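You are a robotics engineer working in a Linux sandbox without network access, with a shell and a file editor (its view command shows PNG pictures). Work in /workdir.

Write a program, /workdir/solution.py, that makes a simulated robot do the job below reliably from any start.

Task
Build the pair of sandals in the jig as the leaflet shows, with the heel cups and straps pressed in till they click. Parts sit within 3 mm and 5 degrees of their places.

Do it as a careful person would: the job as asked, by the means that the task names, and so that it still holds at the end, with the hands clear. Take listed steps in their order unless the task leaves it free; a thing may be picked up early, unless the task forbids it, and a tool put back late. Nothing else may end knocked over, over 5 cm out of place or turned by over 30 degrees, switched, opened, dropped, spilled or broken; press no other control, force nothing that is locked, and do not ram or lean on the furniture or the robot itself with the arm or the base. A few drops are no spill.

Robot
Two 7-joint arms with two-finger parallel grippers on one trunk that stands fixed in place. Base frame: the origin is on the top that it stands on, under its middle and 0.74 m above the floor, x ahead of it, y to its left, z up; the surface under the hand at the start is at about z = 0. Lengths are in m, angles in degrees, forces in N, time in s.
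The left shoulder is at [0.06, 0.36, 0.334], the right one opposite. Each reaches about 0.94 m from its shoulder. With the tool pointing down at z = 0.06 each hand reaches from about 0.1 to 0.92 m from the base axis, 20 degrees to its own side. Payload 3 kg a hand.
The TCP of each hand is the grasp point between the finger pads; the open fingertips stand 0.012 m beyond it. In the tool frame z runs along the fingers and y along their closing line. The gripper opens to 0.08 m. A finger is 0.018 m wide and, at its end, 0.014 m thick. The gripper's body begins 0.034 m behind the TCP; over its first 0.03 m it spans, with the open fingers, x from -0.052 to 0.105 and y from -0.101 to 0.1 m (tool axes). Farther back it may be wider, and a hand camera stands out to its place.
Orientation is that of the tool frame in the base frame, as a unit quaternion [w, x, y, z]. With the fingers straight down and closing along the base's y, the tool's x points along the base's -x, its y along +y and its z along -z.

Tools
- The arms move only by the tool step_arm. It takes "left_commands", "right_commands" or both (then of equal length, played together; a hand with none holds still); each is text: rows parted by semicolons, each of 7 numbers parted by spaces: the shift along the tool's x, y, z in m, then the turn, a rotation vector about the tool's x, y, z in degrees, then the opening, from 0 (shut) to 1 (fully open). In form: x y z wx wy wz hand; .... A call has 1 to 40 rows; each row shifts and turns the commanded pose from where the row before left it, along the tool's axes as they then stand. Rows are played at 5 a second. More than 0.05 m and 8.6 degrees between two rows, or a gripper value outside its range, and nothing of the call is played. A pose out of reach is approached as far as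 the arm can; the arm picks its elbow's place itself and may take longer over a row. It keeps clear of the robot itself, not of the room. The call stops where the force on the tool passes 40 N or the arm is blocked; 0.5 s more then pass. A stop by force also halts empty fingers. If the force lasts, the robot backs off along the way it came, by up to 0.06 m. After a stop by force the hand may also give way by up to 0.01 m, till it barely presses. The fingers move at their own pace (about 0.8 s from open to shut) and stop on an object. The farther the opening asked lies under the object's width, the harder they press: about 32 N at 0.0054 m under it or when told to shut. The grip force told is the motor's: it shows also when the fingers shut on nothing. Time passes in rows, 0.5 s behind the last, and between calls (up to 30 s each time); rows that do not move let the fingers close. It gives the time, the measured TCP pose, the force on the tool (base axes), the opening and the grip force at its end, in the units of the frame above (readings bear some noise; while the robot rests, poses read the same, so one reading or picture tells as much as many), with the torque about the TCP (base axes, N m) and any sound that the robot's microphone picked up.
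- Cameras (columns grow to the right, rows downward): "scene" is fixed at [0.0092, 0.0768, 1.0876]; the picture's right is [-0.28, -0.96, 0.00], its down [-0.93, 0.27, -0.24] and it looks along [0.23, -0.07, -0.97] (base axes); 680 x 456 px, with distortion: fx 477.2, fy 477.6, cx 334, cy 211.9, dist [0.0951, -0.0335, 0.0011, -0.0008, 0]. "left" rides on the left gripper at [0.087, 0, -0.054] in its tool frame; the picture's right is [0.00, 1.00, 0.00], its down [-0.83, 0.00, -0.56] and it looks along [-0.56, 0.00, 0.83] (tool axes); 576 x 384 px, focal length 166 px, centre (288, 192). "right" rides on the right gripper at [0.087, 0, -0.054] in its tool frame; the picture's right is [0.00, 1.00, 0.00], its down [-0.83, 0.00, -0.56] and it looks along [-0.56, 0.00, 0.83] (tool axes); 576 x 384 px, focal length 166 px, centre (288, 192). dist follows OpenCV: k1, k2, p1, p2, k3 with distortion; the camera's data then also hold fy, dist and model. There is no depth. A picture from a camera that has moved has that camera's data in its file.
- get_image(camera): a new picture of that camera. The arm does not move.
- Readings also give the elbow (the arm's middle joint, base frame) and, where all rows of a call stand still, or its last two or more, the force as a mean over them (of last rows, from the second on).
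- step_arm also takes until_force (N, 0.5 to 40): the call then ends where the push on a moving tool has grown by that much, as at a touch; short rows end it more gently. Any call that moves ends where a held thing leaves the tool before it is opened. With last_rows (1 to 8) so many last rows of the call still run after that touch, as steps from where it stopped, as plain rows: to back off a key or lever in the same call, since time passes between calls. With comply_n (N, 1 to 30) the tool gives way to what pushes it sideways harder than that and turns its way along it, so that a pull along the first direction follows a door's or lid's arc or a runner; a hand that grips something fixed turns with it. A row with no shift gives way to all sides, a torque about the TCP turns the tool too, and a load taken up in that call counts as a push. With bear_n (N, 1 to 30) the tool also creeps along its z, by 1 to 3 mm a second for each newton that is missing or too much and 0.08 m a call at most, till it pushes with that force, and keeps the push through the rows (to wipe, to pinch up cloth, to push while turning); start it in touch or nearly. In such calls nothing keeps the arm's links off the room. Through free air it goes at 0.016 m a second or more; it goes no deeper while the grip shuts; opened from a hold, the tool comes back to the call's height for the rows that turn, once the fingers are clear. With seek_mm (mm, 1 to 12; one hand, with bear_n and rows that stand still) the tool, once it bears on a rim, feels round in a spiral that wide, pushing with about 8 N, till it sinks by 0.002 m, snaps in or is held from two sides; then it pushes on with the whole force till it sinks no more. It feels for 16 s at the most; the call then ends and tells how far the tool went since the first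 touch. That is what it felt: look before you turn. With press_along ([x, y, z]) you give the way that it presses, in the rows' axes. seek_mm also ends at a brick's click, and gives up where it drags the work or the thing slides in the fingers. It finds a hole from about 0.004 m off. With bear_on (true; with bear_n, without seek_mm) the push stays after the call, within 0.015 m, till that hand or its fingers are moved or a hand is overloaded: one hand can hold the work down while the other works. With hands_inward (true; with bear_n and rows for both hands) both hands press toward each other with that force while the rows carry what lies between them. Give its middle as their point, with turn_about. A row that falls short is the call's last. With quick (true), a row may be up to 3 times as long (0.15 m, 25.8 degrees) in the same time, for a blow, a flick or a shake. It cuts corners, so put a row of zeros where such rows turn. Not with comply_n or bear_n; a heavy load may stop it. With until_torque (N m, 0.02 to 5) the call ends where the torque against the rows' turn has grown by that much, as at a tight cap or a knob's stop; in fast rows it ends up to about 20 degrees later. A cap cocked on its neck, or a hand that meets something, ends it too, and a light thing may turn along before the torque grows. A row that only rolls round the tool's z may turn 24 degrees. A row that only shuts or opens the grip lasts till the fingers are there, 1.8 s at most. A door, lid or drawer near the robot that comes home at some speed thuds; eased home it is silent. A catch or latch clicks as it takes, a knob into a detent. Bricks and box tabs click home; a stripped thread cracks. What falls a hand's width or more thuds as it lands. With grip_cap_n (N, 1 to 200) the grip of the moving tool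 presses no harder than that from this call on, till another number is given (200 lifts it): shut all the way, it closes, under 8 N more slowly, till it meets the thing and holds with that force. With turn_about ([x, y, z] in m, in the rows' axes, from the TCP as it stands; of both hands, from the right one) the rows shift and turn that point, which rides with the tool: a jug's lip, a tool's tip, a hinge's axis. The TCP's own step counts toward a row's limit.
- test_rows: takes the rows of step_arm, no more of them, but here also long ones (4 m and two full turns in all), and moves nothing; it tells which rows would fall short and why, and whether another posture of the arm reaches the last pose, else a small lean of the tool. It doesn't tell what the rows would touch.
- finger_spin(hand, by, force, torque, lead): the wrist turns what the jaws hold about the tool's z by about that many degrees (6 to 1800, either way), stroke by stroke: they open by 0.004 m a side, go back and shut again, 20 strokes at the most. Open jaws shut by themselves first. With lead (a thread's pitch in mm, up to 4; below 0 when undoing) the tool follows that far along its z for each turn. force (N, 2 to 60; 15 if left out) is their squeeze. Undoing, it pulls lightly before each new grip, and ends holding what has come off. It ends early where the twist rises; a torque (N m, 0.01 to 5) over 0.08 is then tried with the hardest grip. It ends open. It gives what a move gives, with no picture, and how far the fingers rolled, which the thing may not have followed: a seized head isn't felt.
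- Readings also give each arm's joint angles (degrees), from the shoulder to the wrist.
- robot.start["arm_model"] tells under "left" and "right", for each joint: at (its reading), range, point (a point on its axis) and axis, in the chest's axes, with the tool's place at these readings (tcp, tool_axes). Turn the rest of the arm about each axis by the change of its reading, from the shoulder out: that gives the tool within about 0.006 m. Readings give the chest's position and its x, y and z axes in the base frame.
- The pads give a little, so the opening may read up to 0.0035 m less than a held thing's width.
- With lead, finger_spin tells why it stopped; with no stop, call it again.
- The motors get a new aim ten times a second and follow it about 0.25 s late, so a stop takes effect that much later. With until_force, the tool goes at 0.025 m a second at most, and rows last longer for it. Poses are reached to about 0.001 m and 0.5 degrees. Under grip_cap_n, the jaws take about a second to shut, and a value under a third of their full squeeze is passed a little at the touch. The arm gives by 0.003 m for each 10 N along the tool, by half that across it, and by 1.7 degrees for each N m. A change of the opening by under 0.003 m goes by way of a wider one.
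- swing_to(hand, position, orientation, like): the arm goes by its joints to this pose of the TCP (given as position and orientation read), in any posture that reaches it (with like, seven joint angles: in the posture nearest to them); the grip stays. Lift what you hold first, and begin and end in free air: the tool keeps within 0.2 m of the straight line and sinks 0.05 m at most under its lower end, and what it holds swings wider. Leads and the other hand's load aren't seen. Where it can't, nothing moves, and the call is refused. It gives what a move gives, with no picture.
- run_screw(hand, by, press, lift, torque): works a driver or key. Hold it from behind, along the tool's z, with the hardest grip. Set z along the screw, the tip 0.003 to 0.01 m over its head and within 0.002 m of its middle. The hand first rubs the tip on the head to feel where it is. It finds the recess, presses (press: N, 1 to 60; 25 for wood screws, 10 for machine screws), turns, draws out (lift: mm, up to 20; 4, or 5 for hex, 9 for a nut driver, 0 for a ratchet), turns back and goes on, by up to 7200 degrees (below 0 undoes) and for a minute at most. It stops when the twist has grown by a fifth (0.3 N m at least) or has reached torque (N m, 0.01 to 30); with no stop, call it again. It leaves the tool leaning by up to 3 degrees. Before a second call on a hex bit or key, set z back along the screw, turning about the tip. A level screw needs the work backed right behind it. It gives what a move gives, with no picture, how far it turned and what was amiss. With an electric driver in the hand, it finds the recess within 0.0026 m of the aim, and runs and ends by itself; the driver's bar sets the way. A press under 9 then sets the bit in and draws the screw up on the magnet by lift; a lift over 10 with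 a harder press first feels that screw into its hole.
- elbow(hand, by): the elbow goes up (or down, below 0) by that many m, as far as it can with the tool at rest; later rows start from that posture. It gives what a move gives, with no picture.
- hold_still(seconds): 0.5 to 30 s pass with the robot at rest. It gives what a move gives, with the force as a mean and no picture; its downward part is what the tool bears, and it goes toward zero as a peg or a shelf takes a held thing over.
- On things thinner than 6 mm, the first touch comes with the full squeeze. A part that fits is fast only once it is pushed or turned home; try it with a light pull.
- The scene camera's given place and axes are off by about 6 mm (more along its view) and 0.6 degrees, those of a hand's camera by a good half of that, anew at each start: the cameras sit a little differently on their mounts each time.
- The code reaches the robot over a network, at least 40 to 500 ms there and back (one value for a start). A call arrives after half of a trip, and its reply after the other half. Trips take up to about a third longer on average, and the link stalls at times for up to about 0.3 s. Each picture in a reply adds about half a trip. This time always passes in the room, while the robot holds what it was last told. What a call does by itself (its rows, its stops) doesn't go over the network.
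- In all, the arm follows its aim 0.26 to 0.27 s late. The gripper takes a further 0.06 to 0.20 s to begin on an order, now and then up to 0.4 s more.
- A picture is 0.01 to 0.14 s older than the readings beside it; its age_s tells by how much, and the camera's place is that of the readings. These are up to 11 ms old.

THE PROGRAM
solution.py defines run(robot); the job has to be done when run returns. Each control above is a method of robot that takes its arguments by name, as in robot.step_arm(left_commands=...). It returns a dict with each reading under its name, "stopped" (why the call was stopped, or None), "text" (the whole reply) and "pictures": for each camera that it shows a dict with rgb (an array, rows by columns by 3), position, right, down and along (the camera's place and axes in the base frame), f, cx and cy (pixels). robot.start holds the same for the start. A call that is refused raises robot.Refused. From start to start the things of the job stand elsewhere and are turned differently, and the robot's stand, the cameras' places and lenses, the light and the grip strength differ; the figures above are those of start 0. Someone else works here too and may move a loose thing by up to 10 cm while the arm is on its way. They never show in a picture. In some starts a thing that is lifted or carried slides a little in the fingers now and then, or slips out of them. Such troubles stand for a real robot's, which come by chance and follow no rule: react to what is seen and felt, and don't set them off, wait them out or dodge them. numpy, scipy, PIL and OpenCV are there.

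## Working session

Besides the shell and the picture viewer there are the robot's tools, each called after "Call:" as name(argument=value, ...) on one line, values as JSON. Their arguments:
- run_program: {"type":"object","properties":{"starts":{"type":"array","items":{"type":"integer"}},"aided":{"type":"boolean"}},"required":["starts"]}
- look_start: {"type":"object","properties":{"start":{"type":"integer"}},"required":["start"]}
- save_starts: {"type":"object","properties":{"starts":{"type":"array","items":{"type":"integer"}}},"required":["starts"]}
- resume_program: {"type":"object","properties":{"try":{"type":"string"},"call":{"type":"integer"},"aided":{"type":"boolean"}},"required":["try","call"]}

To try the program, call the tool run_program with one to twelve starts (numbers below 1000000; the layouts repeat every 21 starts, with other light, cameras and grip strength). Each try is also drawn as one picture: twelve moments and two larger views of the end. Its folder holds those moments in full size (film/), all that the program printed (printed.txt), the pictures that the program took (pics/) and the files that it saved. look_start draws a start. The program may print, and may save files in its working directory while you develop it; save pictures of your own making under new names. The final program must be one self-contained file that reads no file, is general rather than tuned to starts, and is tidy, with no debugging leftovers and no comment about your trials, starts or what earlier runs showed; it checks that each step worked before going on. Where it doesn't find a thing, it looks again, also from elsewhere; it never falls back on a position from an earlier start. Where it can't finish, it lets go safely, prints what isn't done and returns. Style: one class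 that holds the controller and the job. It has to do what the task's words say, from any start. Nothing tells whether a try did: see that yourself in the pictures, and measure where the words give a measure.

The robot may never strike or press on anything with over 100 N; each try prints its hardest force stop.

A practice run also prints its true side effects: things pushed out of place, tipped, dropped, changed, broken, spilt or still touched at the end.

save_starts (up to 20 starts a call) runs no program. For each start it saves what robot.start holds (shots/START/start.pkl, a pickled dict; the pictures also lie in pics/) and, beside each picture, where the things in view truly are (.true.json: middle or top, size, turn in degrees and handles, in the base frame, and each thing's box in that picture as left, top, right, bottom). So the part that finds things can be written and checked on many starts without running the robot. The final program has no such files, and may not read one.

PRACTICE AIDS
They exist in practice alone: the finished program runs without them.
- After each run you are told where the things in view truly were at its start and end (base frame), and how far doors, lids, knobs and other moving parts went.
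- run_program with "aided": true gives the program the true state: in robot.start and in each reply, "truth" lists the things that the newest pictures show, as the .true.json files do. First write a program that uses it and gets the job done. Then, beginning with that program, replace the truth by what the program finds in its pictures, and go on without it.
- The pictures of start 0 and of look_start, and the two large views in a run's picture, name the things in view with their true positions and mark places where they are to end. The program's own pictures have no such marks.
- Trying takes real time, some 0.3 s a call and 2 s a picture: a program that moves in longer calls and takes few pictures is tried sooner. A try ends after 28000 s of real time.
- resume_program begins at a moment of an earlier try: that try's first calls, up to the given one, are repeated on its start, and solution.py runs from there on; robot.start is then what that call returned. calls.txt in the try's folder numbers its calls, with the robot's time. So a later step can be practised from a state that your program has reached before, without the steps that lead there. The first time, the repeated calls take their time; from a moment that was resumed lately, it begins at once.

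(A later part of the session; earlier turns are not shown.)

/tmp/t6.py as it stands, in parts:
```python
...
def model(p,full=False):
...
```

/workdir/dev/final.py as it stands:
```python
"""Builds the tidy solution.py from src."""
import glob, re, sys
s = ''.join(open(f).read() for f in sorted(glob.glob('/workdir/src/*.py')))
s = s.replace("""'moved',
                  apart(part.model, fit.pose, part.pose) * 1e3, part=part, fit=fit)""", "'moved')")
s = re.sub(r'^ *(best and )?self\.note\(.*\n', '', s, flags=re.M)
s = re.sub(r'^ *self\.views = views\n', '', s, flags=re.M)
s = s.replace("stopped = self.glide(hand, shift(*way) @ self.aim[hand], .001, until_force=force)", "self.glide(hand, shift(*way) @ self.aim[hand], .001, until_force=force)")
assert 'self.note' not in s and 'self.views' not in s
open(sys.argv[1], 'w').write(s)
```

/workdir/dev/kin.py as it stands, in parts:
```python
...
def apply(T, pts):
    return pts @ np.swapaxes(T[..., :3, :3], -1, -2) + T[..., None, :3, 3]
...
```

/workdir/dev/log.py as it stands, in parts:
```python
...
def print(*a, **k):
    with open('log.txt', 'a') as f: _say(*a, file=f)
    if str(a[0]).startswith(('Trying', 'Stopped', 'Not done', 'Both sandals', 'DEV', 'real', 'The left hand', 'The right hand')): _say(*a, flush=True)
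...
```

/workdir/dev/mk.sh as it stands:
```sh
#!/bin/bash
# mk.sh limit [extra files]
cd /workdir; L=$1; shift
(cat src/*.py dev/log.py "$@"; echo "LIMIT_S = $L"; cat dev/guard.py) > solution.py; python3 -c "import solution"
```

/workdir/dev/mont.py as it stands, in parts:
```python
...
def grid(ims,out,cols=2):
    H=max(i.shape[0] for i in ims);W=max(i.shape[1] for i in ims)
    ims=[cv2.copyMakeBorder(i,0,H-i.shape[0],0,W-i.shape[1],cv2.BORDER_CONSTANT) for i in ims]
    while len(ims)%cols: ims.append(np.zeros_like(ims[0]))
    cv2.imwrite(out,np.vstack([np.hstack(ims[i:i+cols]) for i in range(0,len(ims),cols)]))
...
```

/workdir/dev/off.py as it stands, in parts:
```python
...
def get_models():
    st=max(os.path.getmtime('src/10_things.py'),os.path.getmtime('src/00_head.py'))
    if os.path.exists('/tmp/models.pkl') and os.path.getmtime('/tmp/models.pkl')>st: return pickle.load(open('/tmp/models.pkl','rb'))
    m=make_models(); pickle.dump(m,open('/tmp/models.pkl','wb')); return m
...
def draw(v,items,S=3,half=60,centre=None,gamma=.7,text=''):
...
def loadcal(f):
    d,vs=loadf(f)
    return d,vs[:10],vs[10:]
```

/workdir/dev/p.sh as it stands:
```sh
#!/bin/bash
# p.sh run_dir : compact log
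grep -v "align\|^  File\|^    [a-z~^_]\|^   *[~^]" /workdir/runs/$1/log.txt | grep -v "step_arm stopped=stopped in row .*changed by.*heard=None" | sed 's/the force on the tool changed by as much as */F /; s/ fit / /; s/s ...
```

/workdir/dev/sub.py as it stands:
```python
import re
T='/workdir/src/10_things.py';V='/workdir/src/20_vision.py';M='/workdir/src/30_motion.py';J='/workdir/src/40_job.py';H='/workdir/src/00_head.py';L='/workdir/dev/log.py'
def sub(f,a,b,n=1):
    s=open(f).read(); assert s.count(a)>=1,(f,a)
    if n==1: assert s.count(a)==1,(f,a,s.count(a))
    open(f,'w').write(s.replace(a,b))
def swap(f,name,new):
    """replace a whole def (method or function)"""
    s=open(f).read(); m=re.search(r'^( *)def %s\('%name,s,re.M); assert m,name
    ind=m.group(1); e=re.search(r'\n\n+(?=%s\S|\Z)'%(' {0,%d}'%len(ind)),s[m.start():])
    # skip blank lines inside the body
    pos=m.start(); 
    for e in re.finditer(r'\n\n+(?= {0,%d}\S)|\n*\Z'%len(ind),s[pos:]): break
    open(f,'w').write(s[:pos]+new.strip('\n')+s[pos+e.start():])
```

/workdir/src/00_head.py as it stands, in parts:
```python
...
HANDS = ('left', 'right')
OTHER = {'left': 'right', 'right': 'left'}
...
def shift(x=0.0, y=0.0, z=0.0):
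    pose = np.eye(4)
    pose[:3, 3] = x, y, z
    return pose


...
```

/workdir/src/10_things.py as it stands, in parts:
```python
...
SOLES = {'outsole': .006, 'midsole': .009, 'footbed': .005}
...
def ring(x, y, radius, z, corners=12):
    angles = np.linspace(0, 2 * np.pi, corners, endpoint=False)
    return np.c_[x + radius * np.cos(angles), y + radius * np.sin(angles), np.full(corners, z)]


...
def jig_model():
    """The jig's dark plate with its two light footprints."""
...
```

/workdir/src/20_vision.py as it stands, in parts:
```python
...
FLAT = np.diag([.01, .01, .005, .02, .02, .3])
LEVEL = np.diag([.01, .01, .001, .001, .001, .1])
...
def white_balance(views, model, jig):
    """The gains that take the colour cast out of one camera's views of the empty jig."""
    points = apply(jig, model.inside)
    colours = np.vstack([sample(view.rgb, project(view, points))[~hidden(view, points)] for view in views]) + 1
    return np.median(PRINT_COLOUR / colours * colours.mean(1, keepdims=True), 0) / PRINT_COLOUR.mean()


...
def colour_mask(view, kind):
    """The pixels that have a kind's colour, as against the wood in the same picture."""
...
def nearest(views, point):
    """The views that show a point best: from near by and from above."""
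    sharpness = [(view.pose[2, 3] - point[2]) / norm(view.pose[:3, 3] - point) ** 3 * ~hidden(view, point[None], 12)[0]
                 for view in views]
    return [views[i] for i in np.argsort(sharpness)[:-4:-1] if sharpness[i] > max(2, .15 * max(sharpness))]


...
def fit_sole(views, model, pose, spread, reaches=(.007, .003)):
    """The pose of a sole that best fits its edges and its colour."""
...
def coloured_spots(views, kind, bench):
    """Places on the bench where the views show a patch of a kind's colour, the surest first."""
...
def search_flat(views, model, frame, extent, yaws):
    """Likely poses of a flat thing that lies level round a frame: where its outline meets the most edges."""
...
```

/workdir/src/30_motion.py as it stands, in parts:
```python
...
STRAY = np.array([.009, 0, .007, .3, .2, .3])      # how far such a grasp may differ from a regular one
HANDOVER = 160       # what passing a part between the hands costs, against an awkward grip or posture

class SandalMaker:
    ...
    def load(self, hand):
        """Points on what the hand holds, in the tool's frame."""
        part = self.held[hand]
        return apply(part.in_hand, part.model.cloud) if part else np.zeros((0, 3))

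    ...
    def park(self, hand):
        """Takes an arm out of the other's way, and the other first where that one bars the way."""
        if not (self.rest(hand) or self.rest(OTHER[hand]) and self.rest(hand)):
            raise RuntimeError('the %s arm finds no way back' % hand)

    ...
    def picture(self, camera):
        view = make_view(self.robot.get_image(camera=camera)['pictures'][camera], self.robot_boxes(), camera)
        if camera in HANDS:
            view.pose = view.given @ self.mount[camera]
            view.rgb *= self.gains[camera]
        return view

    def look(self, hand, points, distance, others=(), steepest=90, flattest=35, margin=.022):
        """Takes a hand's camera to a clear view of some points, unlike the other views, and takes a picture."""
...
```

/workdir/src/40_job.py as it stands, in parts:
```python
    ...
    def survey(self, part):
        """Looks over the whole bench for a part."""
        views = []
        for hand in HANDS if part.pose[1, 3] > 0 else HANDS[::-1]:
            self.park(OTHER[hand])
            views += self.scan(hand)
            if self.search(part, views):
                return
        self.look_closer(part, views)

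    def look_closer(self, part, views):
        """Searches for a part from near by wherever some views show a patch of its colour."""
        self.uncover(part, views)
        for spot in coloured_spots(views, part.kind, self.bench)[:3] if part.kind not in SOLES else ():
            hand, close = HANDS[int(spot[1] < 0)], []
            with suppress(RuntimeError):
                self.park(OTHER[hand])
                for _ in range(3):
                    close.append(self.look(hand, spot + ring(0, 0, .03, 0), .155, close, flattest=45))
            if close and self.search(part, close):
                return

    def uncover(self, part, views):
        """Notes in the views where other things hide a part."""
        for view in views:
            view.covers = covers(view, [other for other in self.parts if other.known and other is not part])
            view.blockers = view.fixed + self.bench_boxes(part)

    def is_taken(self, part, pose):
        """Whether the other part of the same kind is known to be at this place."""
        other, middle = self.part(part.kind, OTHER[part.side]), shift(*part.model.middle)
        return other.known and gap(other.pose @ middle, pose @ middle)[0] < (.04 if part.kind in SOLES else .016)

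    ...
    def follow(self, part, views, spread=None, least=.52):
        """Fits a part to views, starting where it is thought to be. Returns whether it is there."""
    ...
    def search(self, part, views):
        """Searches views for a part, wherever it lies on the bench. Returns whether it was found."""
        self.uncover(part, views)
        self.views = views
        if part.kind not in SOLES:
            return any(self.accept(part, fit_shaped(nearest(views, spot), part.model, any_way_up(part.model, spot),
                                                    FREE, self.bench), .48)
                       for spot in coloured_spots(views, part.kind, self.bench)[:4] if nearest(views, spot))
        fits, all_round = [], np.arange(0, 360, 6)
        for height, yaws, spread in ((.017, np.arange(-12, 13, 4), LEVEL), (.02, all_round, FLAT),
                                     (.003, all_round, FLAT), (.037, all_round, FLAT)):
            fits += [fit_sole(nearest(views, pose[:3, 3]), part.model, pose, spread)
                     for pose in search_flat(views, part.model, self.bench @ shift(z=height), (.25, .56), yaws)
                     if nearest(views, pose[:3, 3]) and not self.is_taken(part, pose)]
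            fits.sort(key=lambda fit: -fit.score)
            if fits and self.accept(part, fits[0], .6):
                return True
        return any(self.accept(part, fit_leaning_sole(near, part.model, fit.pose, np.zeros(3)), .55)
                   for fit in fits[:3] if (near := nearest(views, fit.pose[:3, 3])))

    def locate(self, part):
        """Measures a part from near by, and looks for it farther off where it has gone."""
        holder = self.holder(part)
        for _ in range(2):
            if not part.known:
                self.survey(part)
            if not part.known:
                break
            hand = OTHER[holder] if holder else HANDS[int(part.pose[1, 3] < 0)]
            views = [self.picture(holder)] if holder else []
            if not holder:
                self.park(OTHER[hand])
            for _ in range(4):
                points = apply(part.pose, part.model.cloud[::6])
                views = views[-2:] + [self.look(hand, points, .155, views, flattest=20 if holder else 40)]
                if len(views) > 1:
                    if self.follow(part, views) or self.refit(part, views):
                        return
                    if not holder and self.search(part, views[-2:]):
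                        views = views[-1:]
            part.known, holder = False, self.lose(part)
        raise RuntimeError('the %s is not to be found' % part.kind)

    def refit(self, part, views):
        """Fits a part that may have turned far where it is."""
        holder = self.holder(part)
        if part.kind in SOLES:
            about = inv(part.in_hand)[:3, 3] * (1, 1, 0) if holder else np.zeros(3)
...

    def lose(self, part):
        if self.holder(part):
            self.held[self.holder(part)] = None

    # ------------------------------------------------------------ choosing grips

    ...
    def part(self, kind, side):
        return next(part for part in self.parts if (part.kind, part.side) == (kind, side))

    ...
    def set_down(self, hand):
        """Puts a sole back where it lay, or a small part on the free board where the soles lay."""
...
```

```bash
cd /workdir && export OMP_NUM_THREADS=1 OPENBLAS_NUM_THREADS=1 && cat > /tmp/e5.py <<'EOF'
exec(open('/workdir/dev/sub.py').read())
swap(J,'look_closer','''
    def look_closer(self, part, views):
        """Searches for a part from near by wherever some views show something like it."""
        self.uncover(part, views)
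        if part.kind in SOLES:
            spots = [pose[:3, 3] for pose in self.sole_guesses(part, views, .017, ALL_ROUND)]
        else:
            spots = coloured_spots(views, part.kind, self.bench)
        for spot in spots[:3]:
            hand, close = HANDS[int(spot[1] < 0)], []
            with suppress(RuntimeError):
                self.park(OTHER[hand])
                for _ in range(3):
                    close.append(self.look(hand, spot + ring(0, 0, .03, 0), .155, close, flattest=45))
            if close and self.search(part, close):
                return

    def sole_guesses(self, part, views, height, yaws):
        """Where a sole may lie level at some height."""
        return [pose for pose in search_flat(views, part.model, self.bench @ shift(z=height), (.25, .56), yaws)
                if nearest(views, pose[:3, 3]) and not self.is_taken(part, pose)]
''')
sub(J,"""        fits, all_round = [], np.arange(0, 360, 6)
        for height, yaws, spread in ((.017, np.arange(-12, 13, 4), LEVEL), (.02, all_round, FLAT),
                                     (.003, all_round, FLAT), (.037, all_round, FLAT)):
            fits += [fit_sole(nearest(views, pose[:3, 3]), part.model, pose, spread)
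                     for pose in search_flat(views, part.model, self.bench @ shift(z=height), (.25, .56), yaws)
                     if nearest(views, pose[:3, 3]) and not self.is_taken(part, pose)]
""","""        fits = []
        for height, yaws, spread in ((.017, np.arange(-12, 13, 4), LEVEL), (.02, ALL_ROUND, FLAT),
                                     (.003, ALL_ROUND, FLAT), (.037, ALL_ROUND, FLAT)):
            fits += [fit_sole(nearest(views, pose[:3, 3]), part.model, pose, spread)
                     for pose in self.sole_guesses(part, views, height, yaws)]
""")
sub(M,"HANDOVER = 160 ","ALL_ROUND = np.arange(0, 360, 6)      # the turns at which a sole that has strayed is looked for\nHANDOVER = 160 ")
swap(J,'locate','''
    def locate(self, part):
        """Measures a part from near by, and looks for it farther off where it has gone."""
        for _ in range(2):
            if not part.known:
                self.survey(part)
            if not part.known:
                break
            holder = self.holder(part)
            hand = OTHER[holder] if holder else HANDS[int(part.pose[1, 3] < 0)]
            views = [self.picture(holder)] if holder else []
            if not holder:
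                self.park(OTHER[hand])
            for _ in range(4):
                points = apply(part.pose, part.model.cloud[::6])
                views = views[-2:] + [self.look(hand, points, .155, views, flattest=20 if holder else 40)]
                if len(views) > 1:
                    if self.follow(part, views) or self.refit(part, views):
                        return
                    if not holder and self.search(part, views[-2:]):
                        views = views[-1:]
            if holder:
                self.set_down(holder)
                raise RuntimeError('the %s could not be made out in the fingers' % part.kind)
            part.known = False
        raise RuntimeError('the %s is not to be found' % part.kind)
''')
sub(J,"""
    def lose(self, part):
        if self.holder(part):
            self.held[self.holder(part)] = None
""","")
EOF
python3 /tmp/e5.py; grep -n "lose" src/*.py | grep -v close; cat > /tmp/w3.py <<'EOF'
exec(open('dev/off.py').read())
ms=get_models()
d,near,far=loadcal('runs/039_start122/cal.pkl'); jm=jig_model()
g={h:white_balance([v for v in near if v.hand==h],jm,d['jig']) for h in HANDS}; print(g)
for v in far: v.rgb*=g[v.hand]
ims=[]
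for c in ([0.14, 0.024, 0.01],[0.276, -0.589, 0.01]):
  for v in nearest(far,np.array(c)):
    ims.append(draw(v,[],4,36,c))
    m=colour_mask(v,'instep strap'); w=SimpleNamespace(**vars(v)); w.rgb=v.rgb.copy(); w.rgb[m]=(0,255,0); w.rgb[colour_mask(v,'heel cup')]=(0,0,255); ims.append(draw(w,[],4,36,c))
grid(ims,'/tmp/ins122.png',4)
print(coloured_spots(far,'instep strap',d['jig']))
EOF
python3 /tmp/w3.py
```

```text
{'left': array([0.95, 0.99, 1.06]), 'right': array([1.  , 0.98, 1.02])}
[[ 0.14  0.04  0.03]
 [ 0.28 -0.59  0.03]]
```

View /tmp/ins122.png

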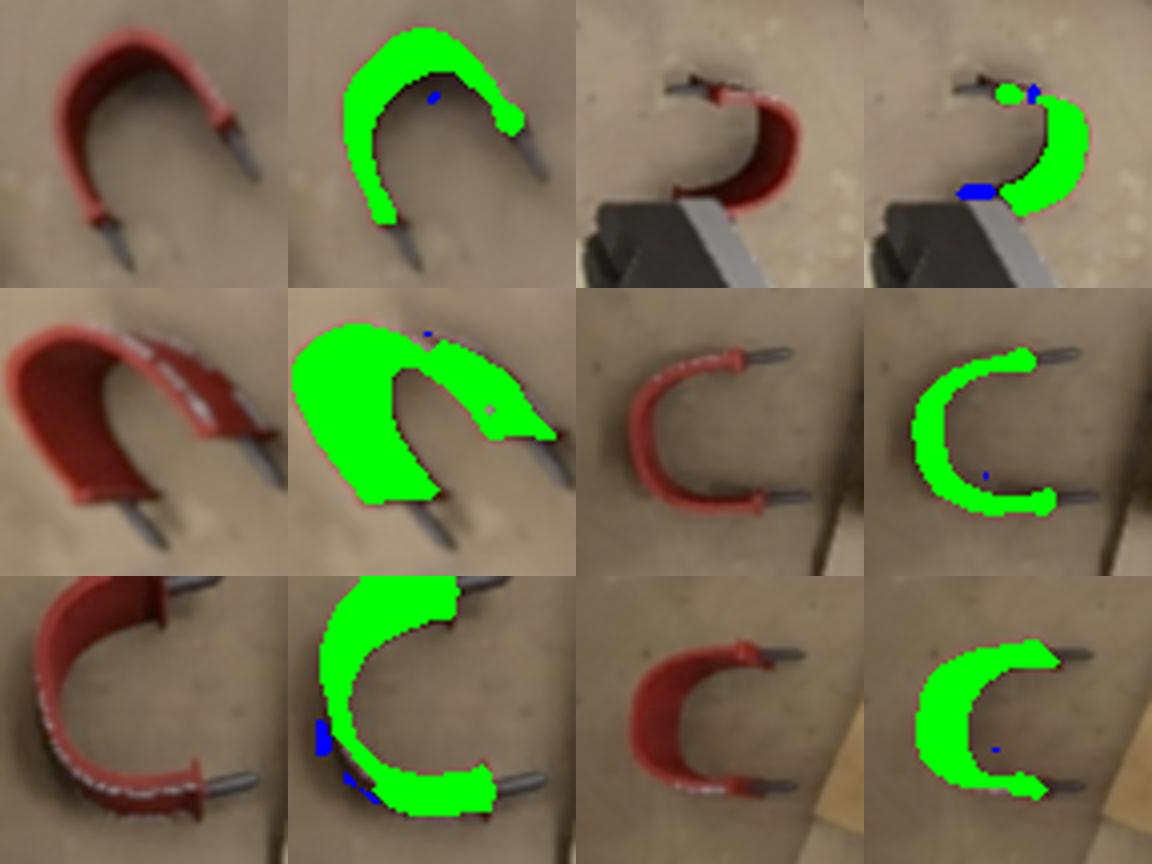

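```bash
cd /workdir && dev/mk.sh 4200; rm -f log.txt; python3 dev/final.py /tmp/final_try.py; python3 dev/unused.py /tmp/final_try.py | grep -v "no doc"; awk 'length>120' /tmp/final_try.py; rm -rf runs/036_start50/f*.pkl runs/036_start60/f1*.pkl
```

```text
unused def __init__
unused arg next_grips self
```

Call:
run_program(starts=[50,60,107,117,119,121], aided=true)

```text
start 50: the program ran to its end; ended at 988 s after 659 calls; force stops 0; side effects: none; picture: runs/040_start50/film.png
truly, at the start (base frame, m): left sandal outsole middle [0.412, 0.365, 0.02], turned 0.0 degrees; left sandal midsole middle [0.412, 0.17, 0.022], turned 0.0 degrees; left sandal footbed middle [0.412, 0.268, 0.02], turned 0.0 degrees; heel cushion middle [0.252, 0.145, 0.021], turned -90.0 degrees; right sandal outsole middle [0.412, -0.385, 0.02], turned 0.0 degrees; right sandal midsole middle [0.412, -0.19, 0.022], turned 0.0 degrees; right sandal footbed middle [0.412, -0.288, 0.02], turned 0.0 degrees; heel cushion middle [0.252, -0.165, 0.021], turned -90.0 degrees; heel cup middle [0.169, -0.01, 0.025], turned -167.0 degrees; instep strap middle [0.174, 0.193, 0.01], turned -74.0 degrees; toe strap middle [0.243, 0.427, 0.023], turned 93.0 degrees; heel cup middle [0.188, -0.289, 0.025], turned 19.0 degrees; instep strap middle [0.189, -0.147, 0.03], turned -130.0 degrees; toe strap middle [0.242, -0.484, 0.023], turned 118.0 degrees; sandal leaflet middle [0.637, -0.01, 0.133], turned -90.0 degrees; sandal jig middle [0.367, -0.01, 0.03], turned -90.0 degrees
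truly, at the end (base frame, m): left sandal outsole middle [0.367, 0.043, 0.024], turned 0.0 degrees; left sandal midsole middle [0.366, 0.043, 0.032], turned 0.0 degrees; left sandal footbed middle [0.366, 0.043, 0.039], turned 0.0 degrees; heel cushion middle [0.302, 0.042, 0.04], turned -71.0 degrees; right sandal outsole middle [0.367, -0.062, 0.024], turned 0.0 degrees; right sandal midsole middle [0.367, -0.062, 0.032], turned 0.0 degrees; right sandal footbed middle [0.367, -0.062, 0.039], turned 0.0 degrees; heel cushion middle [0.304, -0.061, 0.04], turned -110.0 degrees; heel cup middle [0.3, 0.042, 0.048], turned 0.0 degrees; instep strap middle [0.378, 0.047, 0.053], turned -179.0 degrees; toe strap middle [0.418, 0.041, 0.047], turned 0.0 degrees; heel cup middle [0.301, -0.061, 0.048], turned 0.0 degrees; instep strap middle [0.378, -0.065, 0.053], turned -179.0 degrees; toe strap middle [0.419, -0.06, 0.047], turned 180.0 degrees
Trying again: the left hand finds no place to look from.
Trying again: the left hand finds no place to look from.
Trying again: the left hand finds no place to look from.
Both sandals are built.
real 1610 s, cpu 121 s

start 60: the program ran to its end; ended at 910 s after 599 calls; force stops 0; side effects: none; picture: runs/040_start60/film.png
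truly, at the start (base frame, m): left sandal outsole middle [0.412, 0.265, 0.02], turned 0.0 degrees; left sandal midsole middle [0.412, 0.07, 0.022], turned 0.0 degrees; left sandal footbed middle [0.412, 0.168, 0.02], turned 0.0 degrees; heel cushion middle [0.252, 0.045, 0.021], turned -90.0 degrees; right sandal outsole middle [0.412, -0.486, 0.02], turned 0.0 degrees; right sandal midsole middle [0.412, -0.291, 0.022], turned 0.0 degrees; right sandal footbed middle [0.412, -0.388, 0.02], turned 0.0 degrees; heel cushion middle [0.252, -0.265, 0.021], turned -90.0 degrees; heel cup middle [0.174, -0.158, 0.025], turned 162.0 degrees; instep strap middle [0.228, 0.341, 0.011], turned 79.0 degrees; toe strap middle [0.349, 0.346, 0.023], turned 119.0 degrees; heel cup middle [0.179, -0.085, 0.025], turned -106.0 degrees; instep strap middle [0.306, -0.567, 0.015], turned 111.0 degrees; sandal leaflet middle [0.641, -0.003, 0.133], turned -89.0 degrees
truly, at the end (base frame, m): left sandal outsole middle [0.368, -0.059, 0.024], turned 1.0 degrees; left sandal midsole middle [0.368, -0.058, 0.032], turned 1.0 degrees; left sandal footbed middle [0.368, -0.059, 0.039], turned 1.0 degrees; heel cushion middle [0.305, -0.06, 0.04], turned -70.0 degrees; right sandal outsole middle [0.366, -0.162, 0.024], turned 0.0 degrees; right sandal midsole middle [0.366, -0.162, 0.032], turned 0.0 degrees; right sandal footbed middle [0.366, -0.162, 0.039], turned 0.0 degrees; heel cushion middle [0.303, -0.163, 0.04], turned -70.0 degrees; heel cup middle [0.3, -0.162, 0.048], turned 0.0 degrees; instep strap middle [0.379, -0.055, 0.053], turned -179.0 degrees; toe strap middle [0.42, -0.059, 0.047], turned 1.0 degrees; heel cup middle [0.302, -0.06, 0.048], turned 0.0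 degrees; instep strap middle [0.377, -0.166, 0.053], turned 180.0 degrees; toe strap middle [0.418, -0.161, 0.047], turned -179.0 degrees
Both sandals are built.
real 1538 s, cpu 74 s

start 107: the program ran to its end; ended at 1166 s after 727 calls; force stops 0; side effects: none; picture: runs/040_start107/film.png
truly, at the start (base frame, m): left sandal outsole middle [0.412, 0.365, 0.02], turned 0.0 degrees; left sandal midsole middle [0.412, 0.17, 0.022], turned 0.0 degrees; left sandal footbed middle [0.412, 0.268, 0.02], turned 0.0 degrees; heel cushion middle [0.252, 0.145, 0.021], turned -90.0 degrees; right sandal outsole middle [0.412, -0.386, 0.02], turned 0.0 degrees; right sandal midsole middle [0.412, -0.191, 0.022], turned 0.0 degrees; right sandal footbed middle [0.412, -0.288, 0.02], turned 0.0 degrees; heel cushion middle [0.252, -0.165, 0.021], turned -90.0 degrees; heel cup middle [0.212, 0.458, 0.025], turned -114.0 degrees; instep strap middle [0.328, 0.498, 0.01], turned 51.0 degrees; toe strap middle [0.178, 0.378, 0.01], turned -10.0 degrees; heel cup middle [0.163, -0.126, 0.025], turned 102.0 degrees; instep strap middle [0.179, -0.223, 0.01], turned -68.0 degrees; toe strap middle [0.189, -0.413, 0.013], turned 180.0 degrees; sandal leaflet middle [0.643, -0.016, 0.133], turned -91.0 degrees; sandal jig middle [0.367, -0.01, 0.03], turned -90.0 degrees
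truly, at the end (base frame, m): left sandal outsole middle [0.366, 0.043, 0.024], turned 0.0 degrees; left sandal midsole middle [0.366, 0.042, 0.032], turned 0.0 degrees; left sandal footbed middle [0.366, 0.043, 0.039], turned 0.0 degrees; heel cushion middle [0.304, 0.043, 0.04], turned -133.0 degrees; right sandal outsole middle [0.367, -0.063, 0.024], turned 0.0 degrees; right sandal midsole middle [0.367, -0.062, 0.032], turned 0.0 degrees; right sandal footbed middle [0.367, -0.062, 0.039], turned 0.0 degrees; heel cushion middle [0.304, -0.063, 0.04], turned -70.0 degrees; heel cup middle [0.3, 0.042, 0.048], turned 0.0 degrees; instep strap middle [0.378, 0.047, 0.053], turned 1.0 degrees; toe strap middle [0.418, 0.041, 0.047], turned -180.0 degrees; heel cup middle [0.3, -0.062, 0.048], turned 0.0 degrees; instep strap middle [0.378, -0.067, 0.053], turned 0.0 degrees; toe strap middle [0.418, -0.061, 0.047], turned -180.0 degrees
Trying again: the toe strap could not be handed over.
Trying again: the toe strap could not be handed over.
Both sandals are built.
real 1820 s, cpu 109 s

start 117: the program ran to its end; ended at 29 s after 9 calls; force stops 0; side effects: none; picture: runs/040_start117/film.png
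truly, at the start (base frame, m): left sandal outsole middle [0.412, 0.465, 0.02], turned 0.0 degrees; left sandal midsole middle [0.412, 0.27, 0.022], turned 0.0 degrees; left sandal footbed middle [0.412, 0.368, 0.02], turned 0.0 degrees; heel cushion middle [0.252, 0.245, 0.021], turned -90.0 degrees; right sandal outsole middle [0.412, -0.286, 0.02], turned 0.0 degrees; right sandal midsole middle [0.412, -0.091, 0.022], turned 0.0 degrees; right sandal footbed middle [0.412, -0.188, 0.02], turned 0.0 degrees; instep strap middle [0.18, 0.335, 0.01], turned -130.0 degrees; toe strap middle [0.159, 0.487, 0.023], turned -14.0 degrees; heel cup middle [0.363, -0.385, 0.025], turned -63.0 degrees; instep strap middle [0.191, -0.263, 0.02], turned 0.0 degrees; toe strap middle [0.154, -0.065, 0.023], turned 36.0 degrees; sandal leaflet middle [0.637, 0.09, 0.133], turned -90.0 degrees; sandal jig middle [0.367, 0.09, 0.03], turned -90.0 degrees; sandal board middle [0.367, 0.09, 0.015], turned -90.0 degrees
truly, at the end (base frame, m): left sandal outsole middle [0.412, 0.465, 0.02], turned 0.0 degrees; left sandal midsole middle [0.412, 0.27, 0.022], turned 0.0 degrees; left sandal footbed middle [0.412, 0.368, 0.02], turned 0.0 degrees; heel cushion middle [0.252, 0.245, 0.021], turned -90.0 degrees; right sandal outsole middle [0.412, -0.286, 0.02], turned 0.0 degrees; right sandal midsole middle [0.412, -0.091, 0.022], turned 0.0 degrees; right sandal footbed middle [0.412, -0.188, 0.02], turned 0.0 degrees; heel cushion middle [0.252, -0.065, 0.021], turned -90.0 degrees; heel cup middle [0.161, 0.147, 0.02], turned 66.0 degrees; instep strap middle [0.18, 0.335, 0.01], turned -130.0 degrees; toe strap middle [0.159, 0.487, 0.023], turned -14.0 degrees; heel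 cup middle [0.363, -0.385, 0.025], turned -63.0 degrees; instep strap middle [0.191, -0.263, 0.02], turned 0.0 degrees; toe strap middle [0.154, -0.065, 0.023], turned 36.0 degrees
Stopped: the jig is not to be seen.
Not done: left outsole, right outsole, left midsole, right midsole, left footbed, right footbed, left cushion, right cushion, left heel cup, right heel cup, left instep strap, right instep strap, left toe strap, right toe strap.
real 39 s, cpu 3 s

start 119: the program ran to its end; ended at 1008 s after 724 calls; force stops 0; side effects: none; picture: runs/040_start119/film.png
truly, at the start (base frame, m): left sandal outsole middle [0.412, 0.265, 0.02], turned 0.0 degrees; left sandal midsole middle [0.412, 0.07, 0.022], turned 0.0 degrees; left sandal footbed middle [0.412, 0.168, 0.02], turned 0.0 degrees; heel cushion middle [0.252, 0.045, 0.021], turned -90.0 degrees; right sandal outsole middle [0.412, -0.485, 0.02], turned 0.0 degrees; right sandal midsole middle [0.412, -0.29, 0.022], turned 0.0 degrees; right sandal footbed middle [0.412, -0.388, 0.02], turned 0.0 degrees; heel cushion middle [0.252, -0.265, 0.021], turned -90.0 degrees; heel cup middle [0.152, 0.081, 0.025], turned -148.0 degrees; instep strap middle [0.183, -0.071, 0.01], turned -86.0 degrees; toe strap middle [0.214, 0.355, 0.023], turned 114.0 degrees; heel cup middle [0.194, -0.202, 0.025], turned 142.0 degrees; instep strap middle [0.239, -0.565, 0.03], turned -41.0 degrees; toe strap middle [0.178, -0.544, 0.023], turned 11.0 degrees; sandal leaflet middle [0.637, -0.11, 0.133], turned -90.0 degrees; sandal jig middle [0.367, -0.11, 0.03], turned -90.0 degrees
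truly, at the end (base frame, m): left sandal outsole middle [0.368, -0.058, 0.024], turned 1.0 degrees; left sandal midsole middle [0.368, -0.059, 0.032], turned 1.0 degrees; left sandal footbed middle [0.368, -0.058, 0.039], turned 1.0 degrees; heel cushion middle [0.305, -0.06, 0.04], turned -104.0 degrees; right sandal outsole middle [0.366, -0.163, 0.024], turned 0.0 degrees; right sandal midsole middle [0.367, -0.163, 0.032], turned 0.0 degrees; right sandal footbed middle [0.366, -0.162, 0.039], turned 0.0 degrees; heel cushion middle [0.302, -0.162, 0.04], turned 17.0 degrees; heel cup middle [0.301, -0.06, 0.048], turned 0.0 degrees; instep strap middle [0.379, -0.054, 0.053], turned 0.0 degrees; toe strap middle [0.42, -0.059, 0.047], turned 1.0 degrees; heel cup middle [0.3, -0.162, 0.048], turned 1.0 degrees; instep strap middle [0.377, -0.167, 0.053], turned 0.0 degrees; toe strap middle [0.418, -0.162, 0.047], turned 0.0 degrees
Trying again: the midsole slipped out of the right hand.
Trying again: the footbed slipped out of the right hand.
Trying again: the cushion has turned in the fingers.
Trying again: the cushion could not be handed over.
Trying again: the fingers did not shut on the cushion as they should.
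Both sandals are built.
real 1492 s, cpu 77 s

start 121: the program ran to its end; ended at 965 s after 600 calls; force stops 0; side effects: none; picture: runs/040_start121/film.png
truly, at the start (base frame, m): left sandal outsole middle [0.412, 0.415, 0.02], turned 0.0 degrees; left sandal midsole middle [0.412, 0.22, 0.022], turned 0.0 degrees; left sandal footbed middle [0.412, 0.318, 0.02], turned 0.0 degrees; heel cushion middle [0.252, 0.195, 0.021], turned -90.0 degrees; right sandal outsole middle [0.412, -0.335, 0.02], turned 0.0 degrees; right sandal midsole middle [0.412, -0.14, 0.022], turned 0.0 degrees; right sandal footbed middle [0.412, -0.238, 0.02], turned 0.0 degrees; heel cushion middle [0.252, -0.115, 0.021], turned -90.0 degrees; heel cup middle [0.176, 0.157, 0.025], turned 166.0 degrees; instep strap middle [0.165, 0.058, 0.01], turned 87.0 degrees; toe strap middle [0.183, 0.383, 0.023], turned 34.0 degrees; heel cup middle [0.443, -0.416, 0.025], turned 113.0 degrees; instep strap middle [0.224, -0.395, 0.011], turned -122.0 degrees; toe strap middle [0.149, -0.164, 0.023], turned -54.0 degrees; sandal leaflet middle [0.641, -0.013, 0.133], turned -88.0 degrees
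truly, at the end (base frame, m): left sandal outsole middle [0.367, 0.093, 0.024], turned 0.0 degrees; left sandal midsole middle [0.367, 0.093, 0.032], turned 0.0 degrees; left sandal footbed middle [0.367, 0.093, 0.039], turned 0.0 degrees; heel cushion middle [0.304, 0.091, 0.04], turned -92.0 degrees; right sandal outsole middle [0.366, -0.012, 0.024], turned 0.0 degrees; right sandal midsole middle [0.366, -0.012, 0.032], turned 0.0 degrees; right sandal footbed middle [0.366, -0.013, 0.039], turned 0.0 degrees; heel cushion middle [0.303, -0.013, 0.04], turned -150.0 degrees; heel cup middle [0.301, 0.093, 0.048], turned 0.0 degrees; instep strap middle [0.378, 0.097, 0.053], turned 1.0 degrees; toe strap middle [0.419, 0.091, 0.047], turned 0.0 degrees; heel cup middle [0.3, -0.012, 0.048], turned 0.0 degrees; instep strap middle [0.377, -0.016, 0.053], turned 1.0 degrees; toe strap middle [0.418, -0.011, 0.047], turned 0.0 degrees
Both sandals are built.
real 1528 s, cpu 87 s
```

```bash
cd /workdir && dev/p.sh 040_start117 | cut -c1-150; ls runs/040_start117/pics; python3 -c "
import cv2,glob,numpy as np
f=sorted(glob.glob('runs/040_start117/pics/*scene.png')); cv2.imwrite('/tmp/sc117.png',np.hstack([cv2.imread(x) for x in (f[-3],f[-1])]))"; dev/p.sh 040_start50 | grep -B9 -A7 "finds no place" | cut -c1-170
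```

```text
 9 c3 jig 0.4289 [0.4256 0.3774 -0.0001 0. -0. 0.1187]
 19 c6 jig 0.4148 [0.3383 0.371 -0. 0. 0. 0.0535]
 28 c9 jig 0.4219 [0.3412 0.3721 0. 0.0001 0. 0.0157]
Stopped: the jig is not to be seen.
Not done: left outsole, right outsole, left midsole, right midsole, left footbed, right footbed, left cushion, right cushion, left heel cup, right hee
real 39 s, cpu 3 s
000_left.json
000_left.png
000_right.json
000_right.png
000_scene.json
000_scene.png
004_scene.json
004_scene.png
008_scene.json
008_scene.png
012_scene.json
012_scene.png
 800 c569 standing 0.8201
 803 c573 f126 right toe strap 0.7835 moved 1.054 [52.7 -49.9 41.6 0.3 0. 0. ]
==== left toe strap from call 573
 819 c582 f127 left toe strap 0.8224 moved 0.5329 [-123.1 436.7 18.8 -0.4 -0.3 -87.1]
 819 c582 pick plan left 195 930.6 onward inf width 0.02 tool z [-0.7079 -0.0424 -0.705 ]
 819 c582 pick plan right 880 326.8 onward 89.54 width 0.06815 tool z [-0.1945 0.1786 -0.9645]
 836 c589 f128 left toe strap 0.7334 moved 1.461 [-122.9 437.4 17.8 -0.7 -0.5 -87.4]
 841 c592 gripped right 0.0665 0.06815 [-0. -0.0007 -0.0003 -0.0008 0.0002 0.003 ] [0.3, 0.0, 0.1]
 845 c595 f129 left toe strap 0.7675 moved 0.6815 [-122.5 437.2 82.6 -1.1 -0.6 -87.1]
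Trying again: the left hand finds no place to look from.
 look:1266 <- place:1735 <- complete:1865
Trying again: the left hand finds no place to look from.
 look:1266 <- place:1735 <- complete:1865
Trying again: the left hand finds no place to look from.
 look:1266 <- place:1735 <- complete:1865
 910 c610 f130 left toe strap 0.8101 moved 1.147 [41.9 -256. 28.1 -0.2 0.2 -29.1]
 910 c610 pick plan right 827 68.01 onward 22.94 width 0.065 tool z [-0.006 -0.0025 -1. ]
 915 c613 f131 left toe strap 0.8126 moved 1.596 [41.2 -255.6 27.2 -0.2 -0.1 -28.4]
 920 c616 gripped right 0.0637 0.065 [-0.0001 -0.0007 0.0004 0.0008 -0.0038 0.001 ] [0.0, -0.6, 0.2]
 924 c619 f132 left toe strap 0.7875 moved 1.85 [42. -256.8 91.7 -0.3 -1.1 -28.5]
 937 c628 f133 left toe strap 0.7562 moved 1.025 [51.7 50.7 77.4 0.5 1.2 -179.4]
```

View /tmp/sc117.png

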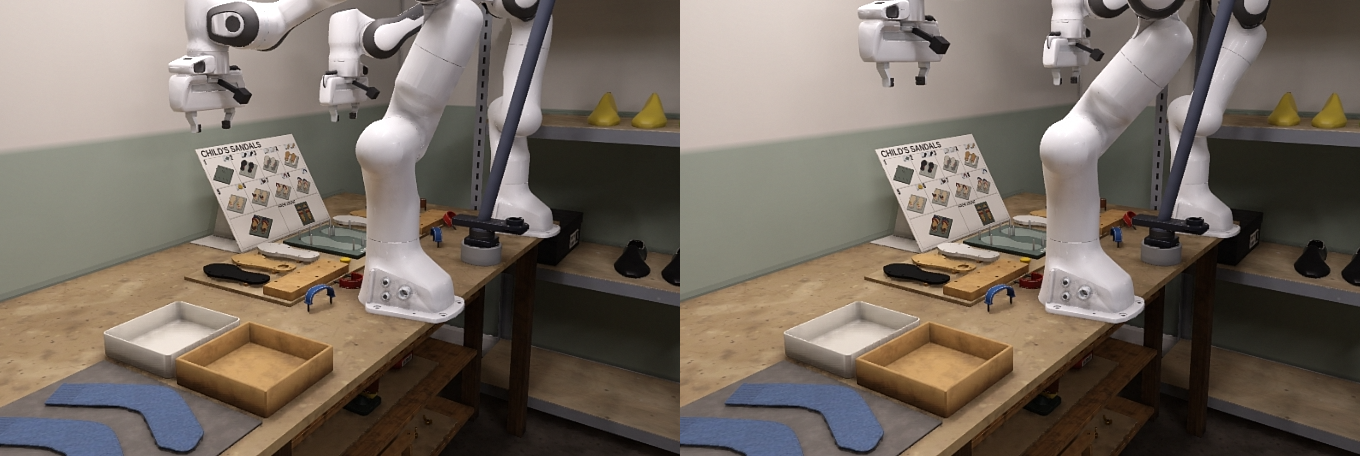

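```bash
cd /workdir && cat > /tmp/s1.py <<'EOF'
import pickle,glob,numpy as np,json
np.set_printoptions(precision=2,suppress=True,linewidth=200)
for n in sorted(int(d.split('/')[1]) for d in glob.glob('shots/*')):
    s=pickle.load(open('shots/%d/start.pkl'%n,'rb')); p=s['pictures']['scene']
    print(n,n%21,np.array(p['position']),'%.0f'%p['f'],p['rgb'].shape[:2],'L',np.array(s['left_position']),'R',np.array(s['right_position']),'%.0f %.0f'%(s['pictures']['left']['f'],s['pictures']['right']['f']),s['pictures']['left']['rgb'].shape[:2], 'dist' in s['pictures']['left'])
EOF
python3 /tmp/s1.py
```

```text
0 0 [0.01 0.08 1.09] 477 (456, 680) L [0.64 0.22 0.26] R [ 0.56 -0.31  0.25] 166 166 (384, 576) False
1 1 [-0.01  0.01  1.12] 614 (456, 680) L [0.47 0.24 0.34] R [ 0.59 -0.23  0.32] 166 166 (384, 576) False
2 2 [0.02 0.73 0.8 ] 488 (456, 680) L [0.46 0.33 0.34] R [ 0.68 -0.1   0.35] 166 166 (384, 576) False
3 3 [0.01 0.02 1.1 ] 594 (456, 680) L [0.64 0.06 0.28] R [ 0.49 -0.33  0.3 ] 166 166 (384, 576) False
4 4 [0.05 0.09 1.16] 640 (456, 680) L [0.45 0.48 0.36] R [ 0.69 -0.36  0.24] 166 166 (384, 576) False
5 5 [0.02 0.16 1.12] 639 (456, 680) L [0.39 0.44 0.28] R [0.48 0.02 0.33] 166 166 (384, 576) False
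6 6 [-0.1  -0.01  0.89] 326 (456, 680) L [0.59 0.15 0.3 ] R [ 0.69 -0.36  0.24] 166 166 (384, 576) False
7 7 [-0.1  -0.02  1.12] 576 (456, 680) L [0.64 0.24 0.25] R [ 0.63 -0.23  0.33] 166 166 (384, 576) False
8 8 [0.03 0.04 1.09] 510 (456, 680) L [0.59 0.33 0.34] R [ 0.67 -0.18  0.29] 166 166 (384, 576) False
9 9 [-0.1  -0.01  0.89] 303 (456, 680) L [0.58 0.32 0.34] R [ 0.53 -0.23  0.29] 166 166 (384, 576) False
10 10 [ 0.1  -0.12  1.13] 608 (456, 680) L [0.56 0.07 0.25] R [ 0.5  -0.46  0.32] 166 166 (384, 576) False
11 11 [ 0.02 -0.13  1.13] 577 (456, 680) L [0.51 0.44 0.26] R [ 0.55 -0.09  0.31] 166 166 (384, 576) False
12 12 [0.01 0.71 0.83] 495 (456, 680) L [0.45 0.37 0.35] R [ 0.61 -0.    0.31] 166 166 (384, 576) False
13 13 [ 0.03 -0.03  1.07] 579 (456, 680) L [0.4  0.42 0.28] R [ 0.67 -0.04  0.34] 166 166 (384, 576) False
14 14 [ 0.09 -0.06  1.14] 522 (456, 680) L [0.57 0.05 0.3 ] R [ 0.39 -0.47  0.29] 166 166 (384, 576) False
15 15 [-0.05  0.75  0.84] 552 (456, 680) L [0.43 0.35 0.33] R [ 0.48 -0.01  0.25] 166 166 (384, 576) False
16 16 [-0.05  0.06  1.44] 640 (456, 680) L [0.53 0.3  0.32] R [ 0.66 -0.16  0.3 ] 166 166 (384, 576) False
17 17 [0.1  0.02 1.1 ] 529 (456, 680) L [ 0.62 -0.01  0.32] R [ 0.5  -0.44  0.27] 166 166 (384, 576) False
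18 18 [-0.02 -0.07  1.11] 596 (456, 680) L [0.57 0.14 0.26] R [ 0.51 -0.32  0.33] 166 166 (384, 576) False
19 19 [-0.05  0.15  1.03] 430 (456, 680) L [0.49 0.26 0.26] R [ 0.62 -0.11  0.29] 166 166 (384, 576) False
50 8 [0.1  0.02 1.12] 488 (456, 680) L [0.51 0.27 0.25] R [ 0.57 -0.14  0.28] 166 166 (384, 576) False
60 18 [-0.1  -0.01  0.89] 349 (456, 680) L [0.6  0.16 0.31] R [ 0.5  -0.42  0.36] 166 166 (384, 576) False
105 0 [0.09 0.64 0.73] 523 (456, 680) L [0.5  0.22 0.27] R [ 0.59 -0.25  0.29] 166 166 (384, 576) False
106 1 [-0.04  0.05  1.11] 612 (456, 680) L [0.55 0.3  0.32] R [ 0.48 -0.22  0.34] 166 166 (384, 576) False
107 2 [-0.01 -0.03  1.11] 617 (456, 680) L [0.49 0.45 0.35] R [ 0.62 -0.15  0.35] 166 166 (384, 576) False
108 3 [-0.09  0.08  1.08] 554 (456, 680) L [0.54 0.13 0.28] R [ 0.4  -0.34  0.29] 166 166 (384, 576) False
109 4 [0.03 1.04 0.35] 640 (456, 680) L [0.35 0.45 0.29] R [ 0.69 -0.36  0.24] 166 166 (384, 576) False
110 5 [-0.09  0.08  1.08] 618 (456, 680) L [0.32 0.43 0.31] R [ 0.58 -0.01  0.32] 166 166 (384, 576) False
111 6 [0.08 0.03 1.09] 510 (456, 680) L [0.68 0.13 0.33] R [ 0.69 -0.36  0.24] 166 166 (384, 576) False
112 7 [-0.11  0.19  1.13] 497 (456, 680) L [0.54 0.2  0.26] R [ 0.5  -0.26  0.26] 166 166 (384, 576) False
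113 8 [-0.1  -0.    0.89] 328 (456, 680) L [0.51 0.28 0.35] R [ 0.56 -0.18  0.25] 166 166 (384, 576) False
114 9 [-0.03  0.07  1.13] 489 (456, 680) L [0.51 0.19 0.35] R [ 0.55 -0.19  0.25] 166 166 (384, 576) False
115 10 [ 0.09 -0.14  1.13] 616 (456, 680) L [0.67 0.08 0.26] R [ 0.51 -0.44  0.26] 166 166 (384, 576) False
116 11 [ 0.   -0.08  1.13] 564 (456, 680) L [0.52 0.38 0.32] R [ 0.53 -0.13  0.32] 166 166 (384, 576) False
117 12 [-0.56  1.52  0.52] 640 (456, 680) L [0.5  0.45 0.31] R [ 0.48 -0.    0.29] 166 166 (384, 576) False
118 13 [0.09 0.11 1.1 ] 506 (456, 680) L [0.52 0.42 0.26] R [0.58 0.02 0.31] 166 166 (384, 576) False
119 14 [-0.05  0.04  1.1 ] 553 (456, 680) L [0.56 0.01 0.27] R [ 0.38 -0.44  0.3 ] 166 166 (384, 576) False
120 15 [-0.04 -0.05  1.13] 618 (456, 680) L [0.48 0.46 0.3 ] R [ 0.57 -0.09  0.33] 166 166 (384, 576) False
121 16 [-0.04 -0.08  1.1 ] 497 (456, 680) L [0.58 0.35 0.28] R [ 0.58 -0.21  0.33] 166 166 (384, 576) False
122 17 [-0.1  -0.02  0.89] 315 (456, 680) L [ 0.49 -0.    0.34] R [ 0.47 -0.41  0.35] 166 166 (384, 576) False
123 18 [0.01 0.1  1.1 ] 576 (456, 680) L [0.59 0.1  0.29] R [ 0.55 -0.35  0.34] 166 166 (384, 576) False
124 19 [-0.1   0.    0.88] 268 (456, 680) L [0.47 0.29 0.34] R [ 0.62 -0.09  0.27] 166 166 (384, 576) False
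126 0 [-0.    0.04  1.09] 482 (456, 680) L [0.55 0.22 0.35] R [ 0.65 -0.26  0.27] 166 166 (384, 576) False
127 1 [-0.02  0.04  1.11] 600 (456, 680) L [0.58 0.23 0.28] R [ 0.62 -0.26  0.32] 166 166 (384, 576) False
128 2 [-0.05 -0.    1.12] 612 (456, 680) L [0.55 0.43 0.3 ] R [ 0.57 -0.11  0.28] 166 166 (384, 576) False
129 3 [ 0.05 -0.74  0.91] 502 (456, 680) L [0.5  0.12 0.35] R [ 0.51 -0.34  0.31] 166 166 (384, 576) False
130 4 [0.06 0.91 0.71] 522 (456, 680) L [0.42 0.52 0.36] R [ 0.69 -0.36  0.24] 166 166 (384, 576) False
131 5 [-0.09  0.01  1.07] 623 (456, 680) L [0.36 0.47 0.33] R [0.58 0.04 0.25] 166 166 (384, 576) False
132 6 [ 0.1  -0.07  1.1 ] 545 (456, 680) L [0.63 0.21 0.31] R [ 0.69 -0.36  0.24] 166 166 (384, 576) False
133 7 [0.04 0.03 1.16] 488 (456, 680) L [0.53 0.28 0.29] R [ 0.63 -0.27  0.28] 166 166 (384, 576) False
134 8 [-0.03  0.04  1.11] 531 (456, 680) L [0.57 0.36 0.27] R [ 0.54 -0.13  0.27] 166 166 (384, 576) False
135 9 [-0.01  0.05  1.14] 527 (456, 680) L [0.53 0.26 0.28] R [ 0.53 -0.17  0.27] 166 166 (384, 576) False
136 10 [-0.1  -0.02  0.89] 296 (456, 680) L [ 0.63 -0.01  0.26] R [ 0.37 -0.42  0.28] 166 166 (384, 576) False
137 11 [0.07 0.78 0.93] 565 (456, 680) L [0.53 0.39 0.27] R [ 0.55 -0.09  0.34] 166 166 (384, 576) False
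138 12 [0.1  0.05 1.12] 563 (456, 680) L [0.5  0.44 0.26] R [ 0.59 -0.09  0.31] 166 166 (384, 576) False
139 13 [0.07 0.83 0.64] 495 (456, 680) L [0.45 0.41 0.35] R [ 0.65 -0.08  0.32] 166 166 (384, 576) False
140 14 [ 0.07 -0.04  1.15] 532 (456, 680) L [0.53 0.01 0.3 ] R [ 0.46 -0.47  0.35] 166 166 (384, 576) False
141 15 [-0.01  0.05  1.14] 640 (456, 680) L [0.48 0.36 0.29] R [ 0.58 -0.1   0.31] 166 166 (384, 576) False
142 16 [0.02 0.04 1.09] 519 (456, 680) L [0.57 0.32 0.33] R [ 0.67 -0.16  0.34] 166 166 (384, 576) False
143 17 [-0.03 -0.72  0.88] 593 (456, 680) L [0.64 0.03 0.31] R [ 0.45 -0.5   0.35] 166 166 (384, 576) False
```

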